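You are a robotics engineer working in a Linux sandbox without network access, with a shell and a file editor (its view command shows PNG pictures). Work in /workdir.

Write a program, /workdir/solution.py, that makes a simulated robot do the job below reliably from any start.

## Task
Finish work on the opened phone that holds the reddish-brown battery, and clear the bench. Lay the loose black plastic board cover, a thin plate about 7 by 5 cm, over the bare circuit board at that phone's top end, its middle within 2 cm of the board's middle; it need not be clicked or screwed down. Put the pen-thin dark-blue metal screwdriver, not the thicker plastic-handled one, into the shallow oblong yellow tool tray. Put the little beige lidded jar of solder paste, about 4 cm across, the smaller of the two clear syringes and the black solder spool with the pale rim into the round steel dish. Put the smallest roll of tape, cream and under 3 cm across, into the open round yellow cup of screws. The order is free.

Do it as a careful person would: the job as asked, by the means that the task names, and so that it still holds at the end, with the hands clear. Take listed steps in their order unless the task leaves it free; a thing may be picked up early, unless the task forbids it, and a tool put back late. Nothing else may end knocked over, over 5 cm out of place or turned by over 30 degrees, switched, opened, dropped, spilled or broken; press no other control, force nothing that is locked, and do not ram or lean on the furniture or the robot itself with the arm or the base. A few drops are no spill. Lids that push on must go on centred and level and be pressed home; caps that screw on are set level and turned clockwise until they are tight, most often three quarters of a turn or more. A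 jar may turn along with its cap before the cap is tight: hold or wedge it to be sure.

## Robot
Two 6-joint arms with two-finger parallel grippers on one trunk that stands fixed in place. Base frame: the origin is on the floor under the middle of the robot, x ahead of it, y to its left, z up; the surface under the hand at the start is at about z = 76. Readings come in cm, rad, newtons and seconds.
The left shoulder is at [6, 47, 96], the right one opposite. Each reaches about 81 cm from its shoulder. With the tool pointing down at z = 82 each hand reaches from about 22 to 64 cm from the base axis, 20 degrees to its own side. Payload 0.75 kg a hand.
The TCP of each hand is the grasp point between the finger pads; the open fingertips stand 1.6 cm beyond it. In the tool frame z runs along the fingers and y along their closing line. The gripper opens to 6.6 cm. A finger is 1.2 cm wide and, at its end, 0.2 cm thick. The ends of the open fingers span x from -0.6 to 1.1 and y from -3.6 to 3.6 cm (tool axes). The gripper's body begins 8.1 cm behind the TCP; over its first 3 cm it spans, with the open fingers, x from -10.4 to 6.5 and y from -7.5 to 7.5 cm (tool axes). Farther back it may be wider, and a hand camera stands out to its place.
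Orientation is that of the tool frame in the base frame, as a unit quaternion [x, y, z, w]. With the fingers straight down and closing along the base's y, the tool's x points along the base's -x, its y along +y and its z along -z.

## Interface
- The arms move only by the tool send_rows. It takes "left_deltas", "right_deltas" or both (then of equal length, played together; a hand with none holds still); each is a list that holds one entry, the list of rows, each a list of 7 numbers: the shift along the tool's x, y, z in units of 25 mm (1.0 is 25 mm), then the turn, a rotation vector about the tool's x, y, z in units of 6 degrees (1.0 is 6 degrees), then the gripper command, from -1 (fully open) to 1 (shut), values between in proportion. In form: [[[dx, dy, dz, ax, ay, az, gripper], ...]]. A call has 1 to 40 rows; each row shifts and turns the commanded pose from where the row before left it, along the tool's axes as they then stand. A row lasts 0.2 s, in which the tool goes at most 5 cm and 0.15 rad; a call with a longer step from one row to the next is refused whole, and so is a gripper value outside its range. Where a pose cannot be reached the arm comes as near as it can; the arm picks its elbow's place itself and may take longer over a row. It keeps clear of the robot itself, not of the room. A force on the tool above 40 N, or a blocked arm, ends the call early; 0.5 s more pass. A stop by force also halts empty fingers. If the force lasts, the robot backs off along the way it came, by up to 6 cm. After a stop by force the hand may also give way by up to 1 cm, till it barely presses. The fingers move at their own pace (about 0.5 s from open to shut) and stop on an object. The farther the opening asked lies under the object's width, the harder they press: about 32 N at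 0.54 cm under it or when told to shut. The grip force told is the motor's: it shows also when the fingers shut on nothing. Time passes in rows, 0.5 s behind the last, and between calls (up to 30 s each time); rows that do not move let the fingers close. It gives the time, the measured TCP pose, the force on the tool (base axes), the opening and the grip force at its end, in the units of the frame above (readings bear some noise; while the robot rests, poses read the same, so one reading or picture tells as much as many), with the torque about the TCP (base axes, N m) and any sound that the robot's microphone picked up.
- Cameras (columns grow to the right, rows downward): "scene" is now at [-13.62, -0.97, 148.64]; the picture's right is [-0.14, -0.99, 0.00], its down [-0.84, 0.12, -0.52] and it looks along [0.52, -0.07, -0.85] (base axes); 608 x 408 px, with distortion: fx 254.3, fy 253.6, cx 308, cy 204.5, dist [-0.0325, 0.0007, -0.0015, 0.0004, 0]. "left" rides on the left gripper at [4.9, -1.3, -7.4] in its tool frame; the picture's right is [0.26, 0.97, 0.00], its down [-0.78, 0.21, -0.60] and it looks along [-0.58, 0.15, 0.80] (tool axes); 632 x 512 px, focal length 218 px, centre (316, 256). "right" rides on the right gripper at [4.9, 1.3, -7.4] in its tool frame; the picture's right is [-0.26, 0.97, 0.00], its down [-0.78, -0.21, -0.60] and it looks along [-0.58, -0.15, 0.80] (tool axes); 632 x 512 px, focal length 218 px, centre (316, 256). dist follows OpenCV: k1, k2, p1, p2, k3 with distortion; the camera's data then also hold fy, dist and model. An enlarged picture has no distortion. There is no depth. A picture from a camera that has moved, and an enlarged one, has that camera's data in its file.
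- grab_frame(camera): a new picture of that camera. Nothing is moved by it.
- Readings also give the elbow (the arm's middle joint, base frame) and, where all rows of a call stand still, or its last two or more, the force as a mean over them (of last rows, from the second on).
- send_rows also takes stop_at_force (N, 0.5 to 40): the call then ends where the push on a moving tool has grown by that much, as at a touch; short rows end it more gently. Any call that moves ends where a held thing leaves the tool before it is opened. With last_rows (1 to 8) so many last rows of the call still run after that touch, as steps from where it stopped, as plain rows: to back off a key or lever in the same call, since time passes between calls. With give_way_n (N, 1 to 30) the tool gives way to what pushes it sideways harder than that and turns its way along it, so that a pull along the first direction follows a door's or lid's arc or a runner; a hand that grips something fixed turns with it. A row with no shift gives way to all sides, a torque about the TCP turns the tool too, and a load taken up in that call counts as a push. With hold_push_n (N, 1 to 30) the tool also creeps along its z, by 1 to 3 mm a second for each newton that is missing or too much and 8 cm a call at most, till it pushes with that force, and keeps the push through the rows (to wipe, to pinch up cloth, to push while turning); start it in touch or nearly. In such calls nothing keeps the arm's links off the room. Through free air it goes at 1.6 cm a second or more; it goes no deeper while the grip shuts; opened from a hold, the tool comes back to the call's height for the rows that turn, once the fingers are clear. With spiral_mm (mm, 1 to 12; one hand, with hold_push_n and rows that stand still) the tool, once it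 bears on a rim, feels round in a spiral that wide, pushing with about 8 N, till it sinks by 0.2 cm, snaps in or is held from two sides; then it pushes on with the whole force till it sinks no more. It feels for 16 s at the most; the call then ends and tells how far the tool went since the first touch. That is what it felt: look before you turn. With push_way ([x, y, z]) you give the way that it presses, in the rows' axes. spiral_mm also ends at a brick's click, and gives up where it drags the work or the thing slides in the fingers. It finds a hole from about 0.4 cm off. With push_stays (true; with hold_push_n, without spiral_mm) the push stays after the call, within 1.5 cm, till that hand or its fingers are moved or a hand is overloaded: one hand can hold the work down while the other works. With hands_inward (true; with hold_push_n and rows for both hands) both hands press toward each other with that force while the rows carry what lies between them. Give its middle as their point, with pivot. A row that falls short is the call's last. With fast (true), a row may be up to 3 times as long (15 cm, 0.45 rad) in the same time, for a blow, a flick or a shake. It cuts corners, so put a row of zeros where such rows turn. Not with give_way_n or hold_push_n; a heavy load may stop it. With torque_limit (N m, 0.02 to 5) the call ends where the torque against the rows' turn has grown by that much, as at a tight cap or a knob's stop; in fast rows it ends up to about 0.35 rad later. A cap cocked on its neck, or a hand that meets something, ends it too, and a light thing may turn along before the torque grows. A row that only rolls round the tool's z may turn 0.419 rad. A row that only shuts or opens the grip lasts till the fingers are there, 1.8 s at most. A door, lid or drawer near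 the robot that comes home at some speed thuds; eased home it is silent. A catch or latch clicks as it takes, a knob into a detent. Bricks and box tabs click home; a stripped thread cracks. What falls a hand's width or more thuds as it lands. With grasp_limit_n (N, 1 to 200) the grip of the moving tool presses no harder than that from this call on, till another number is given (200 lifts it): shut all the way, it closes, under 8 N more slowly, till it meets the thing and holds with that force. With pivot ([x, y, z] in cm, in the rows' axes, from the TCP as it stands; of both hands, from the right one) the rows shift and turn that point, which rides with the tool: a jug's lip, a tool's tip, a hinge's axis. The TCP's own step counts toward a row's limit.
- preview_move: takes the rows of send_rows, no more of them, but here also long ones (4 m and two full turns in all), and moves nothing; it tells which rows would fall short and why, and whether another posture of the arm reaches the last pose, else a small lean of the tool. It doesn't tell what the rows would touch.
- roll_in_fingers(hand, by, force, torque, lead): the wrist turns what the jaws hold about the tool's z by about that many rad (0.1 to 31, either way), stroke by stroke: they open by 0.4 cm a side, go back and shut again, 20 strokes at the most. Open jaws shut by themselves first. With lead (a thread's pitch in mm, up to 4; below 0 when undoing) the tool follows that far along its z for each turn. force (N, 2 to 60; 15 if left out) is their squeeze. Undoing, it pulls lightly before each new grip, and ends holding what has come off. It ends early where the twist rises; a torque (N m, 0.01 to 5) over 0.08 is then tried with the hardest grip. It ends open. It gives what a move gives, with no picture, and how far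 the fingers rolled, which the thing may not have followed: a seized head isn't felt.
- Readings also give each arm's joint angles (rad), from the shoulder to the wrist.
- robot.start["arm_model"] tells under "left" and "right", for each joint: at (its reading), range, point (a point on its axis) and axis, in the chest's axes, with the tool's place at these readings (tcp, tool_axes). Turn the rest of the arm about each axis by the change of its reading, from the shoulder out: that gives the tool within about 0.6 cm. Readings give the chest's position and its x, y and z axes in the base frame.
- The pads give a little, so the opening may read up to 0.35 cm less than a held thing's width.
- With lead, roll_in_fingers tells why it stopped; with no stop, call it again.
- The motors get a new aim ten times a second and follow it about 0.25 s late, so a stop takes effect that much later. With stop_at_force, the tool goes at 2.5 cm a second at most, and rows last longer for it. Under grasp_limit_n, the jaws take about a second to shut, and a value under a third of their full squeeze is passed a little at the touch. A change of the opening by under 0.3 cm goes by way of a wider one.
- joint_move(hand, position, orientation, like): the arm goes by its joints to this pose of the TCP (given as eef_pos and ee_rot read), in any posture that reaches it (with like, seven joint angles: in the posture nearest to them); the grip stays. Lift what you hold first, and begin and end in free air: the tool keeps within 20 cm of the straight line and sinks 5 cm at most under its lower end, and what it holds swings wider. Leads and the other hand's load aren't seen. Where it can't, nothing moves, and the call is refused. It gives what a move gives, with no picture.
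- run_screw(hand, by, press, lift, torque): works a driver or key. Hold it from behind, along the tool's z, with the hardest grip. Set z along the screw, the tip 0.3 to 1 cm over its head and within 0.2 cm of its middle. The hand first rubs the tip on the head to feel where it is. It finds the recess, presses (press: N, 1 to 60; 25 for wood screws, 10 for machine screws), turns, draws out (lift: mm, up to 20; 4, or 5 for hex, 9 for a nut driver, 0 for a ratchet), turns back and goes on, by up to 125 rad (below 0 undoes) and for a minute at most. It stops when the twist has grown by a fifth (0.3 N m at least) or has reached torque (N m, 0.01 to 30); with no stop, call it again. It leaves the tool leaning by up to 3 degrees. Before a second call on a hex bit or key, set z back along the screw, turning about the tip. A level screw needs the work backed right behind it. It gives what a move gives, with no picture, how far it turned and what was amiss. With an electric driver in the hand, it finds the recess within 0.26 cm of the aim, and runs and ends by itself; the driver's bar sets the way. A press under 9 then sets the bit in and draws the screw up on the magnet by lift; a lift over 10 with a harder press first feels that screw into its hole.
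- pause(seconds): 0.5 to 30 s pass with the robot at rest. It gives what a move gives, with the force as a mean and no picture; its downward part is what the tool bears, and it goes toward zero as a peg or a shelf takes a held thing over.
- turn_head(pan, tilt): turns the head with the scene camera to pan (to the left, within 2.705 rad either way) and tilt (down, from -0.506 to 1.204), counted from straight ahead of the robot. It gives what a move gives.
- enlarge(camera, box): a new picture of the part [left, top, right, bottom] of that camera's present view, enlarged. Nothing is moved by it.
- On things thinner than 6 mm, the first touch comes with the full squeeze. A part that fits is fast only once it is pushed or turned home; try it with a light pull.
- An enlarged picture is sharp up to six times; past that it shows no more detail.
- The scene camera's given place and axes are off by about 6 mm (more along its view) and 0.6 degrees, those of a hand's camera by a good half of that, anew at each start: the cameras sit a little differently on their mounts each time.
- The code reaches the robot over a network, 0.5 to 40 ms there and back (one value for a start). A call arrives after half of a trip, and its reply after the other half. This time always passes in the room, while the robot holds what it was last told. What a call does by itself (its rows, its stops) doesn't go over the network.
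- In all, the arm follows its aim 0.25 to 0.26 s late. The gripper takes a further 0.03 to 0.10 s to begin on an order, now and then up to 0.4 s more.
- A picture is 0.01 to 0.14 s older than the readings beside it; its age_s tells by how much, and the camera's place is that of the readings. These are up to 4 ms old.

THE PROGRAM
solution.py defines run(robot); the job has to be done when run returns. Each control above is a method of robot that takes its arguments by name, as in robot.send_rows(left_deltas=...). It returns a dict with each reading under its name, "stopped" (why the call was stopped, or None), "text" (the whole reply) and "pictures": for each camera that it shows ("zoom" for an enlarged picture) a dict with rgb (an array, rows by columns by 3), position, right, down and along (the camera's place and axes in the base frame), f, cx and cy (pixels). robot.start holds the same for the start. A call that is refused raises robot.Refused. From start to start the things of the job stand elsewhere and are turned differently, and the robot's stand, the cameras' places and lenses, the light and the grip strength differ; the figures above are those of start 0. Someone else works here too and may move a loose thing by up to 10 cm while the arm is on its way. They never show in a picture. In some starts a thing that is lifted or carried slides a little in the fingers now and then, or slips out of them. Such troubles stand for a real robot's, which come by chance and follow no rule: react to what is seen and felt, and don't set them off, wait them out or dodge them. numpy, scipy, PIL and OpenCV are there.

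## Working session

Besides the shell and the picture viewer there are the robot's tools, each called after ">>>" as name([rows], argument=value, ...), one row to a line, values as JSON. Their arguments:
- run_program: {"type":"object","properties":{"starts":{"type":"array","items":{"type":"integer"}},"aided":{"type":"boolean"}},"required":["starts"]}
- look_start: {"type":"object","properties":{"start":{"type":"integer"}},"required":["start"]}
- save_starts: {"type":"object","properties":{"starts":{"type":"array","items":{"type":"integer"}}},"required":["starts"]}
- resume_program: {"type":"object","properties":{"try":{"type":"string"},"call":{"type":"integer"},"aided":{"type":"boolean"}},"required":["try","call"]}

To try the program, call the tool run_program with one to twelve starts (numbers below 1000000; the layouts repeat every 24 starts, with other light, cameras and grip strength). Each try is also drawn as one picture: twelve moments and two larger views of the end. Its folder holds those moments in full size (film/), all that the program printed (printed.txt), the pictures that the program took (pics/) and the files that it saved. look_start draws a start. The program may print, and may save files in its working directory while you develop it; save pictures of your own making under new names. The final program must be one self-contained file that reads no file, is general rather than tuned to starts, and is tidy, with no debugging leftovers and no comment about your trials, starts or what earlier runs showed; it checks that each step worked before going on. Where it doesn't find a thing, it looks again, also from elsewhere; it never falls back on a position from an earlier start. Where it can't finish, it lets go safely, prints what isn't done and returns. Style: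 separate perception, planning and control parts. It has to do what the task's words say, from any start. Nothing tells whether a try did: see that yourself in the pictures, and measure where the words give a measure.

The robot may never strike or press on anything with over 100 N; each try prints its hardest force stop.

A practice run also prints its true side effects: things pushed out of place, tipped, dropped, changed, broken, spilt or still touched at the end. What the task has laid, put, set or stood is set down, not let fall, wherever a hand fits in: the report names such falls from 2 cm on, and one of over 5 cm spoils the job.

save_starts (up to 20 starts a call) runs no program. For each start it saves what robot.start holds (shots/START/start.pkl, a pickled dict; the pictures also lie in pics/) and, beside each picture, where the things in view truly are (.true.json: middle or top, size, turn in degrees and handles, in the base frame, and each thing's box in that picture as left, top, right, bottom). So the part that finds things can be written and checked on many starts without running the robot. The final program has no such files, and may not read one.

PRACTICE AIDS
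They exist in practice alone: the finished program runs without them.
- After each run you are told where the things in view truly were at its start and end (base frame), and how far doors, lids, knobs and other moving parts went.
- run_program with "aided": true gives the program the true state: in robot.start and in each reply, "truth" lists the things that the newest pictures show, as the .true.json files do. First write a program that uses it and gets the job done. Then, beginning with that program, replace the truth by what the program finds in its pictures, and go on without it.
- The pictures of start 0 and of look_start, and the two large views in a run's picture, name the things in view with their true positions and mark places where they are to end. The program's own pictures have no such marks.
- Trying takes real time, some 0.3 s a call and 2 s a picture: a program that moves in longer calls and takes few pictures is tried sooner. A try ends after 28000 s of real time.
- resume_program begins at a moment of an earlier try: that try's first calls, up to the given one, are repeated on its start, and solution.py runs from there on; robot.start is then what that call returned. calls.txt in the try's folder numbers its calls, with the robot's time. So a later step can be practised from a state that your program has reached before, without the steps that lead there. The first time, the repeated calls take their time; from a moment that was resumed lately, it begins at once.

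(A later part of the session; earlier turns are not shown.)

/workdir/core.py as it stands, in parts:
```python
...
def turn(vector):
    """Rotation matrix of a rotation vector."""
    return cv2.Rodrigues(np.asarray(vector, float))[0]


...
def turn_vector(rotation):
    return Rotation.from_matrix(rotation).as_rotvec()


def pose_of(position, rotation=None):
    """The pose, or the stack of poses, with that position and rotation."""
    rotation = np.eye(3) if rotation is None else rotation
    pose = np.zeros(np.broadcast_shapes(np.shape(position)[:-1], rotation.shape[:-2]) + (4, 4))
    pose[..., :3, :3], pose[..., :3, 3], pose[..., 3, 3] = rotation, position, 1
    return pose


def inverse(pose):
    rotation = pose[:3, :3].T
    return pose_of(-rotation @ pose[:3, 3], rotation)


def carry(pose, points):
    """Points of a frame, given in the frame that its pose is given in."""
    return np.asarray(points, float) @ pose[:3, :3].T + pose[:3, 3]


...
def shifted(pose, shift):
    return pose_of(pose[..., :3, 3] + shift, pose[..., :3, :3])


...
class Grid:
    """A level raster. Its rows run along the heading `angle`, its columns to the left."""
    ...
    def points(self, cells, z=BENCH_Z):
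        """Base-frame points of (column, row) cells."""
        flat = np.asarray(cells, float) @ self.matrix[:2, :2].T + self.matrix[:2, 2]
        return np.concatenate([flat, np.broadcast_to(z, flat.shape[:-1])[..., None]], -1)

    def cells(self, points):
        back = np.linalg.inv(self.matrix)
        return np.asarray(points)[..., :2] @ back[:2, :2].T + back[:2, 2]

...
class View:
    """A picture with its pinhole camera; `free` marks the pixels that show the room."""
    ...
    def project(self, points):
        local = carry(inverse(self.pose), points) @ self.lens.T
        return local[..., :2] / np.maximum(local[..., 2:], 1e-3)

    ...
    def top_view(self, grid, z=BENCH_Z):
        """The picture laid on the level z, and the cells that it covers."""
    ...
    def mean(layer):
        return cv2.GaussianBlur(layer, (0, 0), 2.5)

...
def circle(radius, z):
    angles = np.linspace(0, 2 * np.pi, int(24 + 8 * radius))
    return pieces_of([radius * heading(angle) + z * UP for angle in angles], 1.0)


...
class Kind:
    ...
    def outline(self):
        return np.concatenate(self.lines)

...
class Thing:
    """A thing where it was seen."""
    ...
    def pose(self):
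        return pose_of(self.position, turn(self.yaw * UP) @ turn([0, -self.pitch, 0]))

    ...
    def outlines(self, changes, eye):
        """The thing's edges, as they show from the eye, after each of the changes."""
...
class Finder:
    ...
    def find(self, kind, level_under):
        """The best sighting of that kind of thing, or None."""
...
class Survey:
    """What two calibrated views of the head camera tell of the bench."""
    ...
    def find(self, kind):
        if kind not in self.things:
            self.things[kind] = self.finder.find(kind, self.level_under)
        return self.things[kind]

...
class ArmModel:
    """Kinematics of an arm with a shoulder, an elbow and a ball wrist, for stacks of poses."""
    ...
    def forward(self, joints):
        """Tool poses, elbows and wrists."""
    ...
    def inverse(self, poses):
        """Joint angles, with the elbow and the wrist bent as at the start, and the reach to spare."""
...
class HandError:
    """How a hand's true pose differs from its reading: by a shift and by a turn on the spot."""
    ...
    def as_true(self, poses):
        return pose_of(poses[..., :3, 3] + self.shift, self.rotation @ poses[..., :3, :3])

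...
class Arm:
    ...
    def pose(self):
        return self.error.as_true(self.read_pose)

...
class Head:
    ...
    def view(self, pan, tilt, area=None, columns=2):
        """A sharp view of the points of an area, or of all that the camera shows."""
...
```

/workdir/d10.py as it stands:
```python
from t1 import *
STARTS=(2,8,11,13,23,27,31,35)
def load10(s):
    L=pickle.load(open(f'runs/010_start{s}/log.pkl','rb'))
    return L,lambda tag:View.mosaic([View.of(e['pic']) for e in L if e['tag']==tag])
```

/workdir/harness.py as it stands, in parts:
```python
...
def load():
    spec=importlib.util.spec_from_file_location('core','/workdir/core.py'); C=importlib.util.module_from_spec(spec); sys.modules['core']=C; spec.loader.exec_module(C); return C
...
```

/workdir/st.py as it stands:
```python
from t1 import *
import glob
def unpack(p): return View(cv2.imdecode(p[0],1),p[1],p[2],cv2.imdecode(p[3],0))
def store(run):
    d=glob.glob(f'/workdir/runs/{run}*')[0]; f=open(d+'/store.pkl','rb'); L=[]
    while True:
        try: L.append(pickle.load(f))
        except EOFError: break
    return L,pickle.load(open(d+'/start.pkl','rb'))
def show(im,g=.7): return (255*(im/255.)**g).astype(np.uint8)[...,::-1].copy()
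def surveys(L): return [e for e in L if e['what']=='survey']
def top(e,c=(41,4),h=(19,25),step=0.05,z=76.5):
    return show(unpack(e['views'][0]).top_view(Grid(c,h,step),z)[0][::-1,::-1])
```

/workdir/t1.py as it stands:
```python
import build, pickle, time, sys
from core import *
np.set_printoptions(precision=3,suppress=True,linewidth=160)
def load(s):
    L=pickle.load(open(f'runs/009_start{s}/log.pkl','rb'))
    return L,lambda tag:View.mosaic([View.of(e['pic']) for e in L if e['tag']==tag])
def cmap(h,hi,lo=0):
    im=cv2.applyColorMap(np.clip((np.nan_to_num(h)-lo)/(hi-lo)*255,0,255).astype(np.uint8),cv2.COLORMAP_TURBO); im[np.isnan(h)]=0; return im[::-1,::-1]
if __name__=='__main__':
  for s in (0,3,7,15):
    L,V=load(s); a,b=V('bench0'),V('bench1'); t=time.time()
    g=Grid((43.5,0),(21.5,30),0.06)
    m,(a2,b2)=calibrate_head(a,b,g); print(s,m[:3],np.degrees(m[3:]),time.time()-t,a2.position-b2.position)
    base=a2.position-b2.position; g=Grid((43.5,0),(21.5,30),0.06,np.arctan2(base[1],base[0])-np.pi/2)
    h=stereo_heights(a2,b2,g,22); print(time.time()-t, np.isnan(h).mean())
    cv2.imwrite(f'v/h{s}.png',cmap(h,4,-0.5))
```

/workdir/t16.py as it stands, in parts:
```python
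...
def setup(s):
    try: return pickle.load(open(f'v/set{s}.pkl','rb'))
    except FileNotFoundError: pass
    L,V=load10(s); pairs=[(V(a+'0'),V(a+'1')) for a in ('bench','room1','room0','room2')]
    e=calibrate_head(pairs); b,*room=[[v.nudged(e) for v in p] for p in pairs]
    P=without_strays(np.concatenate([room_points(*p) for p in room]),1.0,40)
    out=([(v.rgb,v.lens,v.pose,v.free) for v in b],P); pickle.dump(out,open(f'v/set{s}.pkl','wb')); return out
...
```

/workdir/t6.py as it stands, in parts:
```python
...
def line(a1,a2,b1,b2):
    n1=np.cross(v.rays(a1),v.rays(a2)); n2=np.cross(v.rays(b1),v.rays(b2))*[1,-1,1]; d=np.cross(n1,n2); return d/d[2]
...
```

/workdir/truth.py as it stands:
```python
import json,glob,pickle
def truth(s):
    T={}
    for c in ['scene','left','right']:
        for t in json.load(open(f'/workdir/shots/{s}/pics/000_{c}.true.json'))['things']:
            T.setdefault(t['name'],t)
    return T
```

View /workdir/v/a.png

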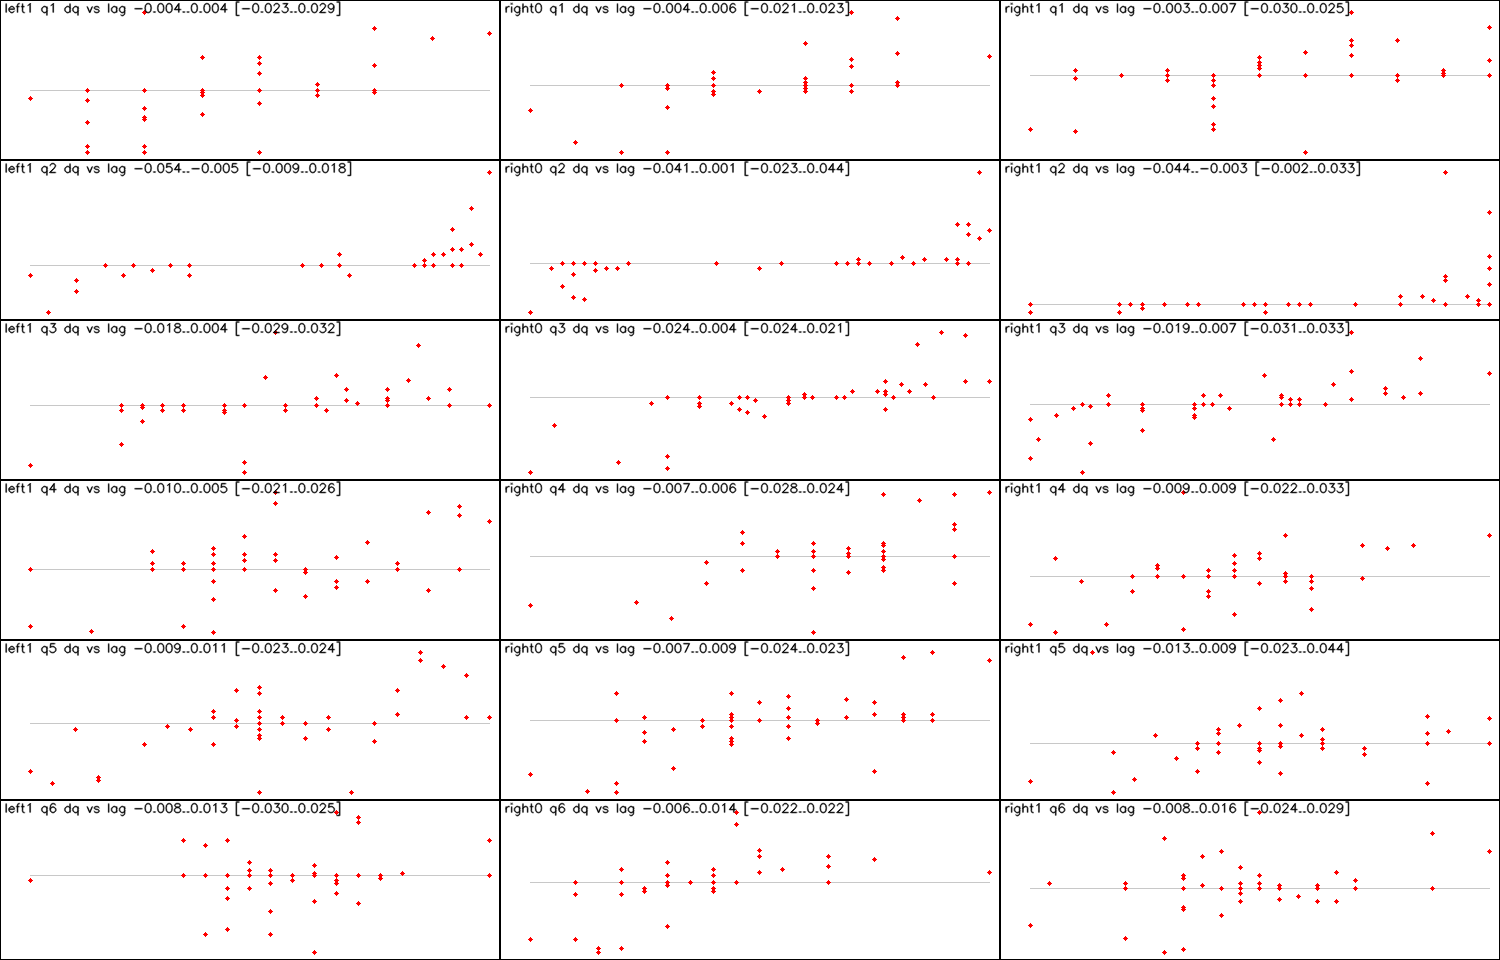

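```bash
cd /workdir; python3 - <<'E'
import pickle, numpy as np
np.set_printoptions(precision=2,suppress=True,linewidth=200)
half=np.array([2.5,19,6,2.5,3.5,3])*1e-3
seqs=[]
for s in (0,1,2):
  D=pickle.load(open(f'runs/012_start{s}/fric.pkl','rb'))
  for hand,k in (('left',0),('left',1),('right',0),('right',1),('right',2)): seqs.append([e for e in D if e['hand']==hand and e['k']==k])
for key in ('j','q'):
 for hs in (0.6,1,1.3):
  for g in (0,0.3,0.6,1.0):
    E=[[] for _ in range(6)]
    for d in seqs:
        c=np.array([e['cmd'] for e in d]); q=np.array([e[key] for e in d]); h=half*np.array([hs,1,hs,hs,hs,hs]); cen=np.array([1,-25,-6,0,0,1])*1e-3
        for i in range(1,len(d)):
            p=np.clip(q[i-1],c[i]-cen-h,c[i]-cen+h); slid=(np.abs(p-q[i-1])>1e-4); e=q[i]-p
            if d[i]['tag']=='move' and i>8:
                for j in np.flatnonzero(slid): E[j].append(e[j])
            cen=cen-np.where(slid,e*np.array([g,max(g,.3),g,g,g,g]),0)
    print(key,hs,g,np.array([np.sqrt(np.mean(np.square(x))) for x in E])*1e3)
# creep in pauses, by rows
for tag,dt in (('pause',0),('pause',1)):
    x=[]
    for d in seqs:
        for a,b in zip(d[:-1],d[1:]):
            if b['tag']=='pause' and (b['t']-a['t']>2)==dt: x.append(b['j']-a['j'])
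    print('pause',dt,np.std(x,0)*1e3,np.mean(x,0)*1e3)
d=seqs[2]
for e in d[:30]: print(e['tag'],e['rows'],((e['cmd']-d[0]['cmd'])*1e3).round(0),((e['cmd']-e['j'])*1e3).round(0),e['F'],e['M'])
E
```

```text
j 0.6 0 [1.99 2.77 4.57 3.12 4.2  3.65]
j 0.6 0.3 [1.86 2.77 4.32 3.13 4.31 3.75]
j 0.6 0.6 [1.97 2.82 4.51 3.42 4.77 4.07]
j 0.6 1.0 [2.28 3.39 5.24 3.85 5.53 4.6 ]
j 1 0 [1.75 2.77 3.95 2.92 4.11 3.69]
j 1 0.3 [1.67 2.77 3.6  2.95 4.1  3.78]
j 1 0.6 [1.81 2.82 3.79 3.21 4.53 4.14]
j 1 1.0 [2.1  3.39 4.46 3.66 5.14 4.52]
j 1.3 0 [1.85 2.77 4.09 2.99 4.04 3.91]
j 1.3 0.3 [1.78 2.77 3.79 2.94 4.15 3.95]
j 1.3 0.6 [1.95 2.82 4.04 3.28 4.56 4.23]
j 1.3 1.0 [2.3  3.39 4.56 3.62 5.06 4.65]
q 0.6 0 [1.88 2.68 4.77 3.32 4.47 3.82]
q 0.6 0.3 [1.83 2.68 4.32 3.41 4.43 3.95]
q 0.6 0.6 [1.94 2.84 4.6  3.72 4.92 4.26]
q 0.6 1.0 [2.25 3.34 5.27 4.11 5.62 4.56]
q 1 0 [1.62 2.68 4.18 3.1  4.29 3.69]
q 1 0.3 [1.6  2.68 3.78 3.16 4.15 3.96]
q 1 0.6 [1.7  2.84 4.02 3.47 4.63 4.26]
q 1 1.0 [1.98 3.34 4.56 3.91 5.22 4.49]
q 1.3 0 [1.75 2.68 4.38 3.14 4.34 3.89]
q 1.3 0.3 [1.75 2.68 3.98 3.1  4.19 4.18]
q 1.3 0.6 [1.87 2.84 4.21 3.46 4.63 4.43]
q 1.3 1.0 [2.18 3.34 4.7  3.91 5.13 4.68]
pause 0 [0.77 0.91 1.57 1.32 1.25 1.18] [ 0.04 -0.09 -0.16  0.11 -0.12 -0.16]
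pause 1 [0.68 1.49 1.8  0.72 1.05 1.08] [ 0.02 -0.11 -0.22  0.09  0.33  0.11]
start 0 [0. 0. 0. 0. 0. 0.] [ -0.   0. -15.  -0.  -3.   3.] [-8.6, -12.4, 1.3] [-0.33, 0.13, 0.09]
move 3 [ -2.  12.  38.   2.  -5. -25.] [-2.  0.  1.  3. -0. -4.] [1.3, 3.8, 6.1] [-0.33, 0.18, 0.04]
pause 0 [ -2.  12.  38.   2.  -5. -25.] [-0. -2. -1.  3. -0. -4.] [1.1, 2.9, 6.0] [-0.33, 0.14, 0.04]
pause 0 [ -2.  12.  38.   2.  -5. -25.] [-0. -2. -3.  3. -0. -4.] [0.3, -0.3, 6.4] [-0.26, 0.11, 0.04]
move 1 [ 23.   2.  50.   2. -30.   0.] [  4. -12.   4.   2.  -7.   3.] [5.7, 5.3, 3.8] [-0.24, 0.25, 0.04]
move 1 [ -2.   6.  50.   2. -30.  12.] [-3. -8.  0.  2. -0.  7.] [1.7, 5.2, 4.9] [-0.33, 0.12, 0.1]
move 3 [ -7.  31.  57.   2. -30.   7.] [-1. -2.  3. -0.  2. -0.] [0.9, 2.2, 5.6] [0.05, 0.03, 0.0]
move 1 [ -5.  27.  20.   2. -25.   9.] [  2.  -6. -16.  -0.   1.   2.] [-7.3, -11.4, -0.8] [-0.04, 0.09, -0.02]
pause 0 [ -5.  27.  20.   2. -25.   9.] [  2.  -6. -10.  -0.   1.   2.] [-8.9, -11.9, -0.4] [0.33, -0.17, -0.04]
move 1 [-30.  77.  22.  27. -25.   4.] [-2.  0. -7.  4. -0. -1.] [-5.4, -6.3, 3.5] [-0.01, -0.04, -0.03]
move 6 [-28.  73.  27.   2. -20.   4.] [ 2. -7. -2. -4. -4. -0.] [-3.8, -3.4, 1.8] [0.3, -0.16, -0.13]
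move 1 [-16.  48.  24.   2. -45.  16.] [  4. -32.  -5.   2.  -5.   4.] [6.1, 6.1, -2.1] [-0.21, 0.28, 0.04]
move 3 [-16.  98.  12.   7. -43.  18.] [ -0.  -1. -14.   3.  -1.  -0.] [-8.6, -14.0, 1.3] [0.12, -0.03, -0.02]
pause 0 [-16.  98.  12.   7. -43.  18.] [ -0.  -3. -12.   3.  -1.  -0.] [-6.4, -11.1, 2.0] [0.01, 0.04, -0.04]
move 6 [-14.  48.   8.  19. -31.  43.] [ -0. -36. -14.   5.   4.   3.] [3.9, 6.6, -5.2] [-0.33, 0.16, 0.12]
move 1 [-14.  43. -17.  19. -26.  41.] [ -0. -39. -16.   3.  -0.   1.] [-1.0, -0.4, -9.2] [-0.04, -0.14, 0.06]
move 6 [-14.  18. -17.  19. -28.  36.] [ -0. -41. -11.   1.  -3.  -1.] [2.1, 4.3, -6.3] [-0.15, 0.2, -0.02]
move 3 [ -9.   6. -22.   7. -16.  31.] [  4. -36. -16.   1.   7.  -2.] [3.2, 3.5, -8.6] [0.3, -0.15, -0.13]
pause 0 [ -9.   6. -22.   7. -16.  31.] [  4. -36. -14.   1.   7.  -2.] [3.3, 4.1, -6.8] [0.2, -0.13, -0.09]
pause 0 [ -9.   6. -22.   7. -16.  31.] [  2. -34. -14.   1.   5.  -2.] [4.0, 4.9, -6.7] [0.15, -0.1, -0.07]
move 3 [ -7.  16. -19.   2.   9.  19.] [  4. -24. -11.  -2.   7.  -0.] [5.0, 6.6, -2.7] [-0.05, 0.07, -0.01]
move 1 [ -7.  18. -57.   0.   7.  -6.] [  2. -20. -24.   1.   4.  -3.] [-4.6, -5.5, -5.7] [-0.11, -0.01, -0.02]
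move 1 [ -9.  20. -39.   0.  32. -11.] [ -0. -18.  -2.   1.   9.  -4.] [5.9, 9.0, 0.6] [0.31, -0.13, -0.13]
move 3 [-11.  25. -34.  -2.  30.  -6.] [ -2. -13.  -1.   3.   6.   1.] [5.5, 9.1, 2.1] [0.07, 0.05, -0.05]
pause 0 [-11.  25. -34.  -2.  30.  -6.] [ -2. -13.  -2.   3.   6.   1.] [4.7, 7.4, 1.4] [0.04, 0.08, -0.04]
move 6 [-11.   1.  -9.  -7.  30. -31.] [ -0. -37.   3.   3.   2.  -3.] [9.3, 14.6, -3.3] [0.25, -0.08, -0.11]
move 3 [-13.  -4.  -9.  18.  18. -29.] [ -0. -37.  -2.   5.  -3.   2.] [8.3, 12.6, -3.0] [-0.33, 0.13, 0.08]
move 1 [-25.  20.  -7.  18.  30. -17.] [ -4. -13.  -2.   2.   7.   4.] [4.6, 7.5, 2.0] [0.18, -0.04, -0.02]
move 1 [-20.  22.  -2.  18.   5.  -5.] [  3. -11.  -2.  -0.  -2.   9.] [4.8, 6.7, 3.1] [-0.32, 0.14, 0.14]
pause 0 [-20.  22.  -2.  18.   5.  -5.] [  3. -11.  -4.  -0.  -0.   5.] [3.9, 3.9, 2.5] [-0.22, 0.26, 0.08]
```

```bash
cd /workdir; python3 - <<'E'
import pickle, numpy as np
np.set_printoptions(precision=2,suppress=True,linewidth=200)
half=np.array([2.5,19,6,2.5,3.5,3])*1e-3
R=[]
for s in (0,1,2):
  D=pickle.load(open(f'runs/012_start{s}/fric.pkl','rb'))
  for hand,k in (('left',0),('left',1),('right',0),('right',1),('right',2)):
    d=[e for e in D if e['hand']==hand and e['k']==k]
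    c=np.array([e['cmd'] for e in d]); q=np.array([e['j'] for e in d]); cen=np.array([1,-25,-6,0,0,1])*1e-3
    for i in range(1,len(d)):
        p=np.clip(q[i-1],c[i]-cen-half,c[i]-cen+half); mv=p-q[i-1]; slid=np.abs(mv)>1e-4; e=q[i]-p
        if d[i]['tag']=='move' and i>8: R.append((d[i]['rows'],mv*1e3,e*1e3,d[i]['t']-d[i-1]['t']))
        cen=cen-np.where(slid,e*0.3,0)
rows=np.array([r[0] for r in R]); M=np.array([r[1] for r in R]); E=np.array([r[2] for r in R]); T=np.array([r[3] for r in R])
for n in (1,3,6):
    print('rows',n,'time',T[rows==n].mean())
    for lo,hi in ((-1,0.1),(0.1,4),(4,12),(12,100)):
        m=(np.abs(M)>lo)&(np.abs(M)<=hi)&(rows==n)[:,None]; S=np.where(M==0,1,np.sign(M))*E
        print('   ',lo,hi,'mean',np.array([S[m[:,j],j].mean() for j in range(6)]),'sd',np.array([S[m[:,j],j].std() for j in range(6)]))
print(np.corrcoef(E.T).round(2)); print(np.linalg.lstsq(M,E,rcond=None)[0].round(2))
E
```

```text
rows 1 time 0.743333333333332
    -1 0.1 mean [-0.24 -0.04  0.14  0.03  0.06  0.24] sd [1.04 0.75 1.71 2.14 2.9  1.93]
    0.1 4 mean [0.21 0.83 0.33 1.07 1.61 1.1 ] sd [1.23 1.63 2.98 2.63 2.56 2.9 ]
    4 12 mean [-0.32 -1.1  -0.64  0.17  0.25 -0.72] sd [1.45 2.59 3.63 2.52 4.23 3.59]
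    12 100 mean [-0.57 -1.54 -2.04 -1.73 -2.6  -0.64] sd [1.98 2.42 3.65 2.67 3.66 3.6 ]
rows 3 time 1.1281481481481495
    -1 0.1 mean [-0.45 -0.04 -0.57  1.03  0.29  0.23] sd [0.95 1.01 2.07 2.33 3.07 2.21]
    0.1 4 mean [0.19 1.6  0.64 0.9  1.61 1.8 ] sd [1.27 2.71 2.08 2.35 2.88 2.45]
    4 12 mean [-0.01  0.3  -1.03  0.42  0.25  1.18] sd [1.59 2.41 2.68 2.65 4.08 2.88]
    12 100 mean [-0.09 -1.11 -1.59 -0.59 -1.65 -0.6 ] sd [1.74 2.59 3.74 2.92 3.43 4.19]
rows 6 time 1.7413333333333352
    -1 0.1 mean [-0.08 -0.29  0.04  0.32  0.61 -0.03] sd [1.3  1.32 2.01 3.06 3.31 3.52]
    0.1 4 mean [0.79 1.01 1.53 1.3  2.86 0.73] sd [1.36 2.22 2.18 2.71 3.1  4.41]
    4 12 mean [-0.1  -1.93  0.89  0.13  0.93  1.1 ] sd [1.78 2.8  4.22 2.82 3.73 4.03]
    12 100 mean [-0.29 -0.1  -0.38 -1.49 -1.43 -0.25] sd [2.05 2.96 3.32 3.02 4.84 4.43]
[[ 1.    0.01 -0.03 -0.39 -0.    0.38]
 [ 0.01  1.   -0.18  0.05  0.22 -0.1 ]
 [-0.03 -0.18  1.    0.02 -0.4  -0.03]
 [-0.39  0.05  0.02  1.    0.02 -0.57]
 [-0.    0.22 -0.4   0.02  1.   -0.05]
 [ 0.38 -0.1  -0.03 -0.57 -0.05  1.  ]]
[[-0.01 -0.01 -0.01 -0.03 -0.    0.06]
 [ 0.01 -0.05  0.03 -0.02 -0.05  0.  ]
 [ 0.   -0.01 -0.06 -0.   -0.04  0.01]
 [ 0.01 -0.   -0.02 -0.06  0.01  0.02]
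 [ 0.   -0.    0.04 -0.01 -0.07  0.  ]
 [-0.01  0.01 -0.03 -0.02  0.02 -0.01]]
```

```bash
cd /workdir; python3 - <<'E'
from st import *
half=np.array([2.5,19,6,2.5,3.5,3])*1e-3
_,s0=store('011_start0'); M={h:ArmModel(s0['arm_model'][h],pose_of([0,0,96.])) for h in HANDS}
R=[]
for s in (0,1,2):
  D=pickle.load(open(f'runs/012_start{s}/fric.pkl','rb'))
  for hand,k in (('left',0),('left',1),('right',0),('right',1),('right',2)):
    d=[e for e in D if e['hand']==hand and e['k']==k]
    c=np.array([e['cmd'] for e in d]); q=np.array([e['q'] for e in d]); cen=np.array([1,-25,-6,0,0,1])*1e-3
    for i in range(1,len(d)):
        p=np.clip(q[i-1],c[i]-cen-half,c[i]-cen+half); mv=p-q[i-1]; slid=np.abs(mv)>1e-4; e=q[i]-p
        A,B=M[hand].forward(np.array([p,q[i]]))[0]
        if i>8: R.append([d[i]['rows'],*(B[:3,3]-A[:3,3]),*np.degrees(turn_vector(B[:3,:3]@A[:3,:3].T))])
        cen=cen-np.where(slid,e*0.3,0)
R=np.array(R)
for n in (0,1,3,6): print(n,R[R[:,0]==n,1:].std(0))
print(np.corrcoef(R[:,1:].T).round(2))
# hand error model
L,s=store('011_start0')
for hand in HANDS:
    m=M[hand]; X=[e for e in L if e['what']=='look' and e['hand']==hand and e['ok'] and e['n']>34]
    read=np.array([e['read'] for e in X]); true=np.array([e['tool'] for e in X]); q=m.inverse(read)[0]
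    dq=m.inverse(true)[0]-q
    print(hand)
    for e,a,b in zip(X,q,dq): print(e['n'],a.round(2),(b*1e3).round(0))
E
```

```text
0 [0.036 0.038 0.054 0.105 0.091 0.082]
1 [0.077 0.085 0.114 0.207 0.188 0.163]
3 [0.075 0.086 0.117 0.212 0.206 0.16 ]
6 [0.077 0.078 0.128 0.203 0.199 0.17 ]
[[ 1.    0.12  0.52  0.13 -0.61 -0.02]
 [ 0.12  1.    0.19  0.74 -0.16  0.04]
 [ 0.52  0.19  1.    0.15 -0.55 -0.06]
 [ 0.13  0.74  0.15  1.   -0.18 -0.12]
 [-0.61 -0.16 -0.55 -0.18  1.   -0.  ]
 [-0.02  0.04 -0.06 -0.12 -0.    1.  ]]
left
37 [ 1.12  0.81  1.15 -0.16  1.4  -0.48] [-31. -23.  40.  96. -47.  34.]
42 [ 1.13  0.85  1.18 -0.18  1.31 -0.47] [-31. -23.  39.  96. -44.  34.]
46 [ 0.92  0.85  1.05 -0.26  1.3  -1.28] [-31. -23.  40.  95. -46.  37.]
48 [ 0.92  0.86  1.02 -0.26  1.34 -1.29] [-30. -23.  41.  95. -45.  38.]
54 [ 0.92  0.92  1.03 -0.27  1.28 -1.26] [-31. -23.  42.  94. -48.  37.]
58 [ 0.91  0.86  0.99 -0.25  1.38 -1.3 ] [-30. -27.  47.  94. -49.  39.]
116 [ 1.08  0.63  1.48 -0.39  0.66  0.61] [-30. -18.  33.  84. -42.  47.]
118 [ 1.1   0.7   1.5  -0.48  0.58  0.71] [-31. -18.  32.  89. -43.  41.]
122 [ 0.85  0.39  1.98 -0.82  0.76  1.75] [-32. -14.  24.  88. -32.  41.]
124 [ 0.83  0.38  1.92 -0.75  0.8   1.63] [-31. -17.  27.  88. -33.  42.]
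130 [ 0.82  0.47  1.94 -0.82  0.74  1.73] [-31. -15.  27.  86. -32.  44.]
134 [ 0.82  0.36  1.92 -0.73  0.8   1.61] [-32. -16.  25.  91. -32.  39.]
224 [ 0.93  0.31  1.92  0.3   0.8  -1.26] [-30. -16.  26. 102. -40.  25.]
229 [ 0.93  0.38  2.02  0.39  0.64 -1.39] [-27. -15.  26. 104. -44.  25.]
233 [ 1.16  0.75  1.2   0.19  0.96 -0.75] [-28. -23.  40.  94. -49.  31.]
238 [ 1.17  0.74  1.21  0.14  0.93 -0.68] [-29. -21.  36.  97. -43.  30.]
242 [ 1.18  0.75  1.2   0.13  0.94 -0.68] [-29. -24.  44.  97. -53.  26.]
249 [ 1.18  0.73  1.19  0.12  0.96 -0.67] [-30. -23.  40.  98. -48.  28.]
right
74 [0.89 0.88 1.   0.06 1.11 1.26] [ -4.  17. -29. -12.  37.  38.]
79 [0.9  0.9  1.04 0.07 1.01 1.22] [ -3.  17. -29. -12.  37.  40.]
87 [0.82 0.8  1.11 0.   1.26 0.15] [ -2.  12. -16. -14.  21.  41.]
90 [0.82 0.79 1.07 0.01 1.27 0.13] [ -2.   9. -11. -13.  18.  40.]
96 [0.82 0.86 1.12 0.01 1.15 0.14] [ -1.  12. -18. -17.  25.  46.]
100 [0.82 0.79 1.11 0.01 1.25 0.13] [ -2.  12. -16. -12.  22.  40.]
150 [ 0.81  0.85  1.05  0.09  0.76 -2.51] [ -4.  10. -15.  -4.  25.  34.]
155 [ 0.81  0.91  1.07  0.05  0.67 -2.48] [ -4.  12. -19.  -3.  28.  32.]
158 [ 0.81  0.91  1.07  0.07  0.68 -2.5 ] [ -4.  12. -19.  -3.  27.  33.]
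164 [ 1.12  0.61  1.48 -0.02  1.06 -2.24] [-8.  7. -7. -8. 21. 33.]
169 [ 1.12  0.59  1.48  0.    1.06 -2.27] [-7.  6. -5. -8. 20. 33.]
175 [ 1.12  0.68  1.5   0.    0.95 -2.27] [-7.  5. -6. -8. 22. 33.]
179 [ 1.12  0.59  1.49  0.01  1.04 -2.26] [-7.  6. -6. -7. 20. 33.]
195 [ 0.8   0.9   1.03 -0.15  0.53  0.24] [ -1.  15. -26.  -8.  33.  36.]
200 [ 0.8   0.95  1.05 -0.23  0.45  0.31] [ -2.  15. -26.  -5.  32.  34.]
202 [ 0.8   0.95  1.05 -0.23  0.46  0.31] [ -1.  14. -27.  -6.  32.  35.]
208 [ 1.32  0.65  1.42 -0.66  1.41  2.12] [ -9.   7.  -8. -12.  19.  31.]
```

```bash
cd /workdir; python3 - <<'E'
from st import *
L,s=store('011_start0'); M={h:ArmModel(s['arm_model'][h],pose_of([0,0,96.])) for h in HANDS}
from scipy.optimize import least_squares
for hand in HANDS:
    m=M[hand]; X=[e for e in L if e['what']=='look' and e['hand']==hand and e['ok'] and e['n']>34]
    read=np.array([e['read'] for e in X]); true=np.array([e['tool'] for e in X]); q=m.inverse(read)[0]
    dq=m.inverse(true)[0]-q
    def diff(A,B): return np.r_[B[:3,3]-A[:3,3],np.degrees(turn_vector(B[:3,:3]@A[:3,:3].T))]
    def model(p): return shifted(m.forward(q+p[:6])[0],p[6:9])@pose_of(p[9:12])
    for name,n in (('dq',6),('dq+base',9),('dq+base+tool',12)):
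        r=least_squares(lambda p:np.concatenate([diff(a,b)*[1,1,1,.3,.3,.3] for a,b in zip(model(np.r_[p,np.zeros(12-n)]),true)]),np.zeros(n))
        print(hand,name,r.x,r.fun.reshape(-1,6).std(0)/[1,1,1,.3,.3,.3])
    for i in range(1,len(X)):
        if np.linalg.norm(read[i][:3,3]-read[i-1][:3,3])>6:
            a=HandError.of(read[i-1],true[i-1]).as_true(read[i]); b=m.forward((q[i]+dq[i-1])[None])[0][0]
            print(X[i]['n'],'old',diff(a,true[i]).round(2),'joint',diff(b,true[i]).round(2))
E
```

```text
left dq [-0.031 -0.016  0.026  0.095 -0.033  0.034] [0.07  0.081 0.03  0.187 0.084 0.131]
left dq+base [-0.034 -0.01   0.007  0.096 -0.026  0.029 -0.399  0.251 -0.215] [0.021 0.046 0.028 0.094 0.101 0.051]
left dq+base+tool [-0.033 -0.009  0.005  0.095 -0.025  0.03  -0.412  0.299 -0.181 -0.003  0.042  0.014] [0.021 0.035 0.027 0.1   0.109 0.049]
46 old [ 0.13  0.03 -0.16 -1.04 -0.65 -0.69] joint [ 0.02  0.03 -0.06  0.04 -0.06  0.13]
116 old [0.52 0.53 0.19 0.34 1.2  0.91] joint [ 0.23 -0.18 -0.01  0.15 -0.35  0.14]
122 old [-0.98  0.22 -0.6  -0.1  -1.76  0.58] joint [ 0.14  0.04  0.05  0.42 -0.08  0.27]
224 old [ 0.97 -1.03  1.05  1.24  0.52  0.94] joint [-0.06 -0.22  0.03 -0.61 -0.11 -0.31]
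233 old [-0.21  0.07  0.17 -0.52  2.04 -2.14] joint [ 0.07  0.29  0.    0.29 -0.37  0.22]
right dq [-0.003  0.009 -0.012 -0.012  0.022  0.039] [0.055 0.134 0.037 0.132 0.157 0.066]
right dq+base [ 0.001 -0.009  0.015 -0.011  0.015  0.043  0.465  0.229 -0.223] [0.025 0.025 0.034 0.13  0.152 0.082]
right dq+base+tool [ 0.001 -0.006  0.01  -0.011  0.017  0.042  0.413  0.165 -0.159 -0.022  0.024  0.03 ] [0.023 0.016 0.031 0.13  0.152 0.074]
87 old [-0.01  0.01  0.06  0.06 -0.76 -0.16] joint [-0.03  0.03 -0.08  0.28 -0.38  0.03]
150 old [-0.07  0.03 -0.11  0.82  1.11  0.44] joint [-0.03 -0.03  0.08  0.13  0.22  0.1 ]
164 old [ 0.24 -0.18  0.21 -0.81 -1.3  -0.37] joint [ 0.15 -0.28 -0.04 -0.07 -0.22 -0.05]
195 old [-0.12  0.28 -0.18  1.03  1.06  0.27] joint [-0.09  0.42  0.09  0.02  0.06  0.08]
208 old [ 0.33 -0.19  0.39 -0.01 -2.55 -0.22] joint [ 0.33 -0.37 -0.13 -0.2  -0.    0.34]
```

```bash
cd /workdir; cat >> st.py <<'E'
KINDS={k.name:k for k in (COVER,SCREWDRIVER,SYRINGE,TAPE,SPOOL,JAR,PHONE,TRAY,DISH,CUP)}
def draw(view,things,centre=None,half=110,scale=3,mask=False):
    im=show(view.rgb)
    if mask: im[view.free==0]//=2
    if centre is None: o=np.zeros(2); crop=im
    else:
        c=view.project(centre); o=np.rint(c-half); M=np.float32([[1,0,-o[0]],[0,1,-o[1]]]); crop=cv2.warpAffine(im,M,(2*half,2*half))
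    crop=cv2.resize(crop,None,fx=scale,fy=scale,interpolation=cv2.INTER_CUBIC)
    for t,col in zip(things,[(0,255,0),(0,0,255),(255,0,255),(255,255,0)]):
        if t is None: continue
        P=view.project(t.outlines(np.zeros((1,5)),view.position)[0])
        for a,b in np.rint(((P-o+.5)*scale-.5)*16).astype(int): cv2.line(crop,tuple(a),tuple(b),col,1,cv2.LINE_AA,4)
    return crop
E
python3 - <<'E'
from st import *
L,s=store('011_start0'); looks={e['n']:e for e in L if e['what']=='look'}
t=Thing(SYRINGE,np.array([49.97,0.32,77.46]),np.radians(2.3),np.radians(18.3))
A=[draw(unpack(looks[n]['view']),[t],t.position,100,3) for n in (150,155)]+[draw(unpack(looks[164]['view']),[],looks[164]['tool'][:3,3],100,3)]
B=[cv2.resize(draw(unpack(looks[n]['view']),[],scale=1,mask=True),(600,486)) for n in (34,206,247)]
cv2.imwrite('v/a.png',np.vstack([np.hstack(A),np.hstack(B)]))
E
```

```text
(no output)
```

View /workdir/v/a.png

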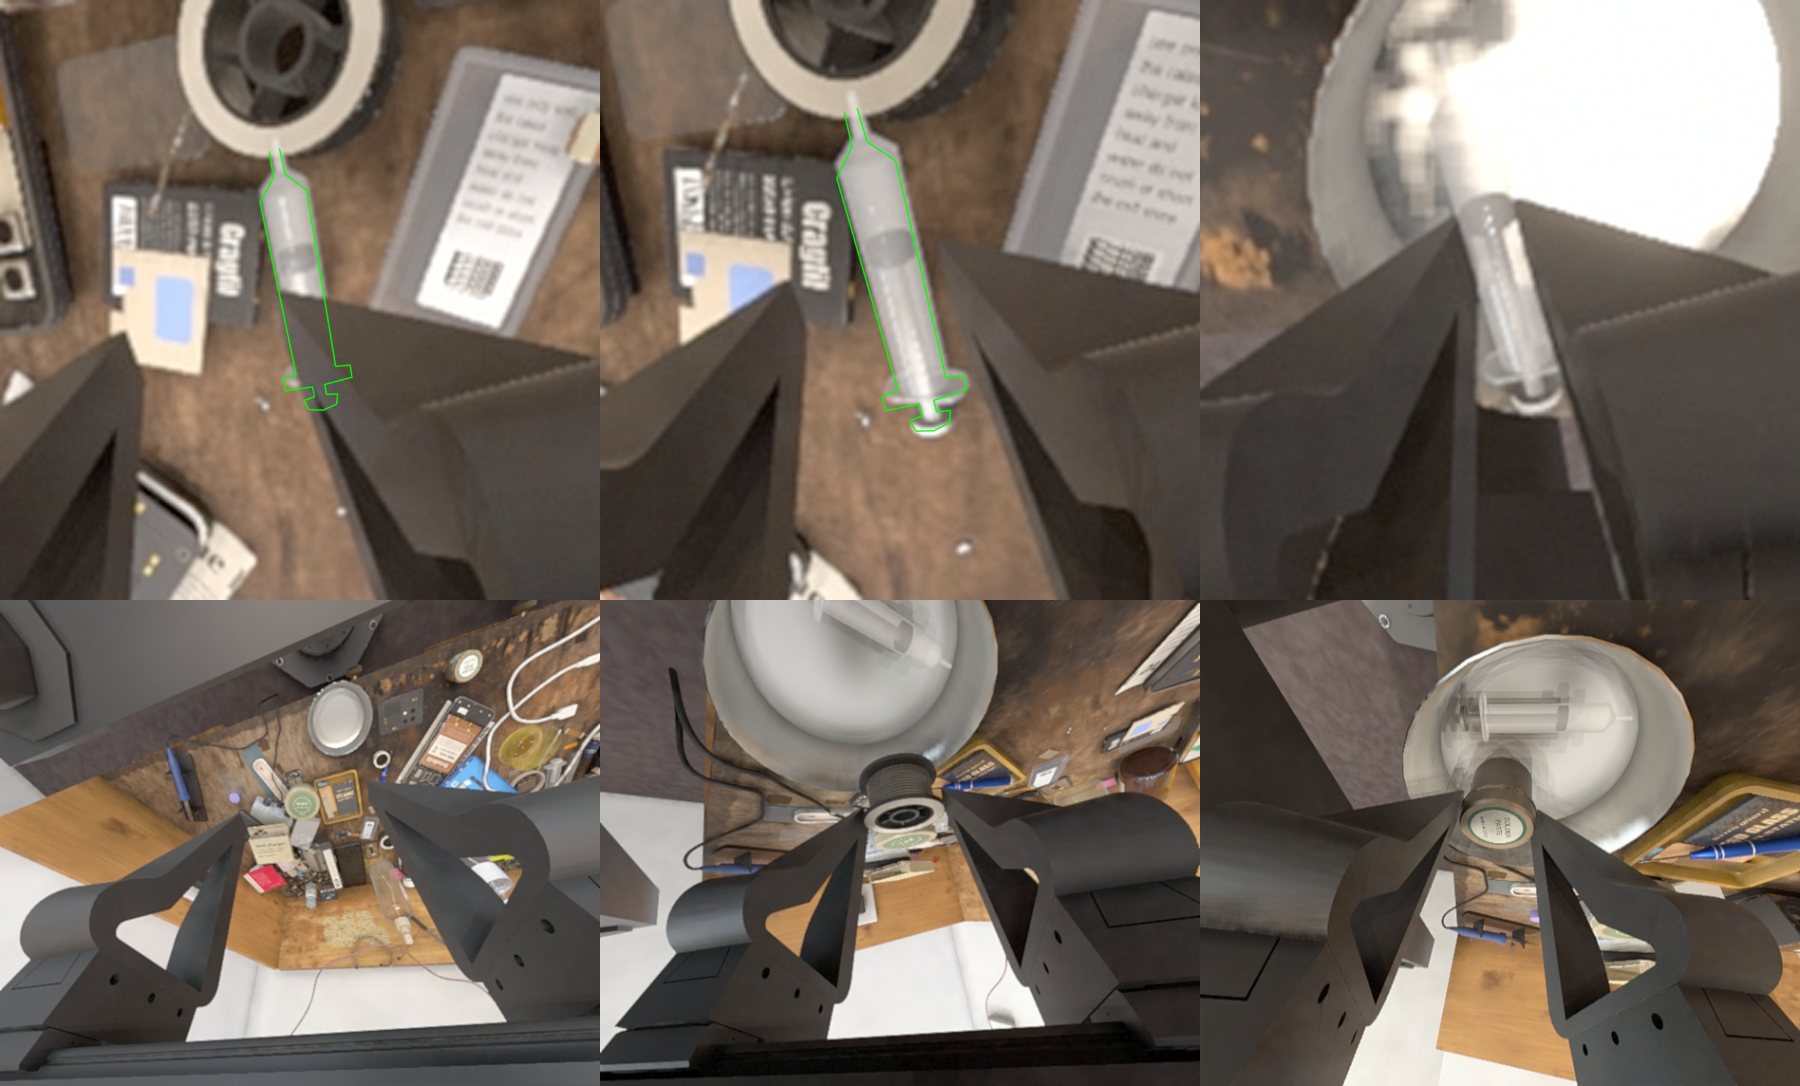

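```bash
cd /workdir; python3 - <<'E'
from st import *
from t16 import setup
L,s=store('011_start0'); looks={e['n']:e for e in L if e['what']=='look'}; S=surveys(L)
ims=[]
for sv in (Survey(*map(unpack,S[0]['views'])),Survey(*[View(*v) for v in setup(23)[0]])):
    ph=sv.find(PHONE); g=Grid(carry(ph.pose,BOARD_MIDDLE),(5,7),0.02,ph.yaw)
    im=show(sv.view.top_view(g,76.9)[0]); O=sv.points[sv.points[:,2]>76.85]
    col=cv2.applyColorMap(np.clip((O[:,2]-76.8)/0.8*255,0,255).astype(np.uint8)[:,None],cv2.COLORMAP_TURBO)[:,0]
    for u,k in zip(np.rint(g.cells(O)).astype(int),col): cv2.circle(im,tuple(map(int,u)),2,tuple(map(int,k)),-1)
    c=carry(ph.pose@pose_of(BOARD_MIDDLE,turn(np.pi/2*UP)),COVER.outline[:,0]); cv2.polylines(im,[np.rint(g.cells(c)).astype(np.int32)],True,(0,255,0))
    ims.append(im[::-1,::-1])
ph=Survey(*map(unpack,S[0]['views'])).find(PHONE); c=carry(ph.pose,[5.5,3.5,0.8])
B=[cv2.resize(draw(unpack(looks[n]['view']),[],c,60,4),(467,467)) for n in (46,58,74)]
B=np.hstack(B); A=np.hstack(ims); cv2.imwrite('v/a.png',np.vstack([A[:,:1401],B]))
E
```

```text
(no output)
```

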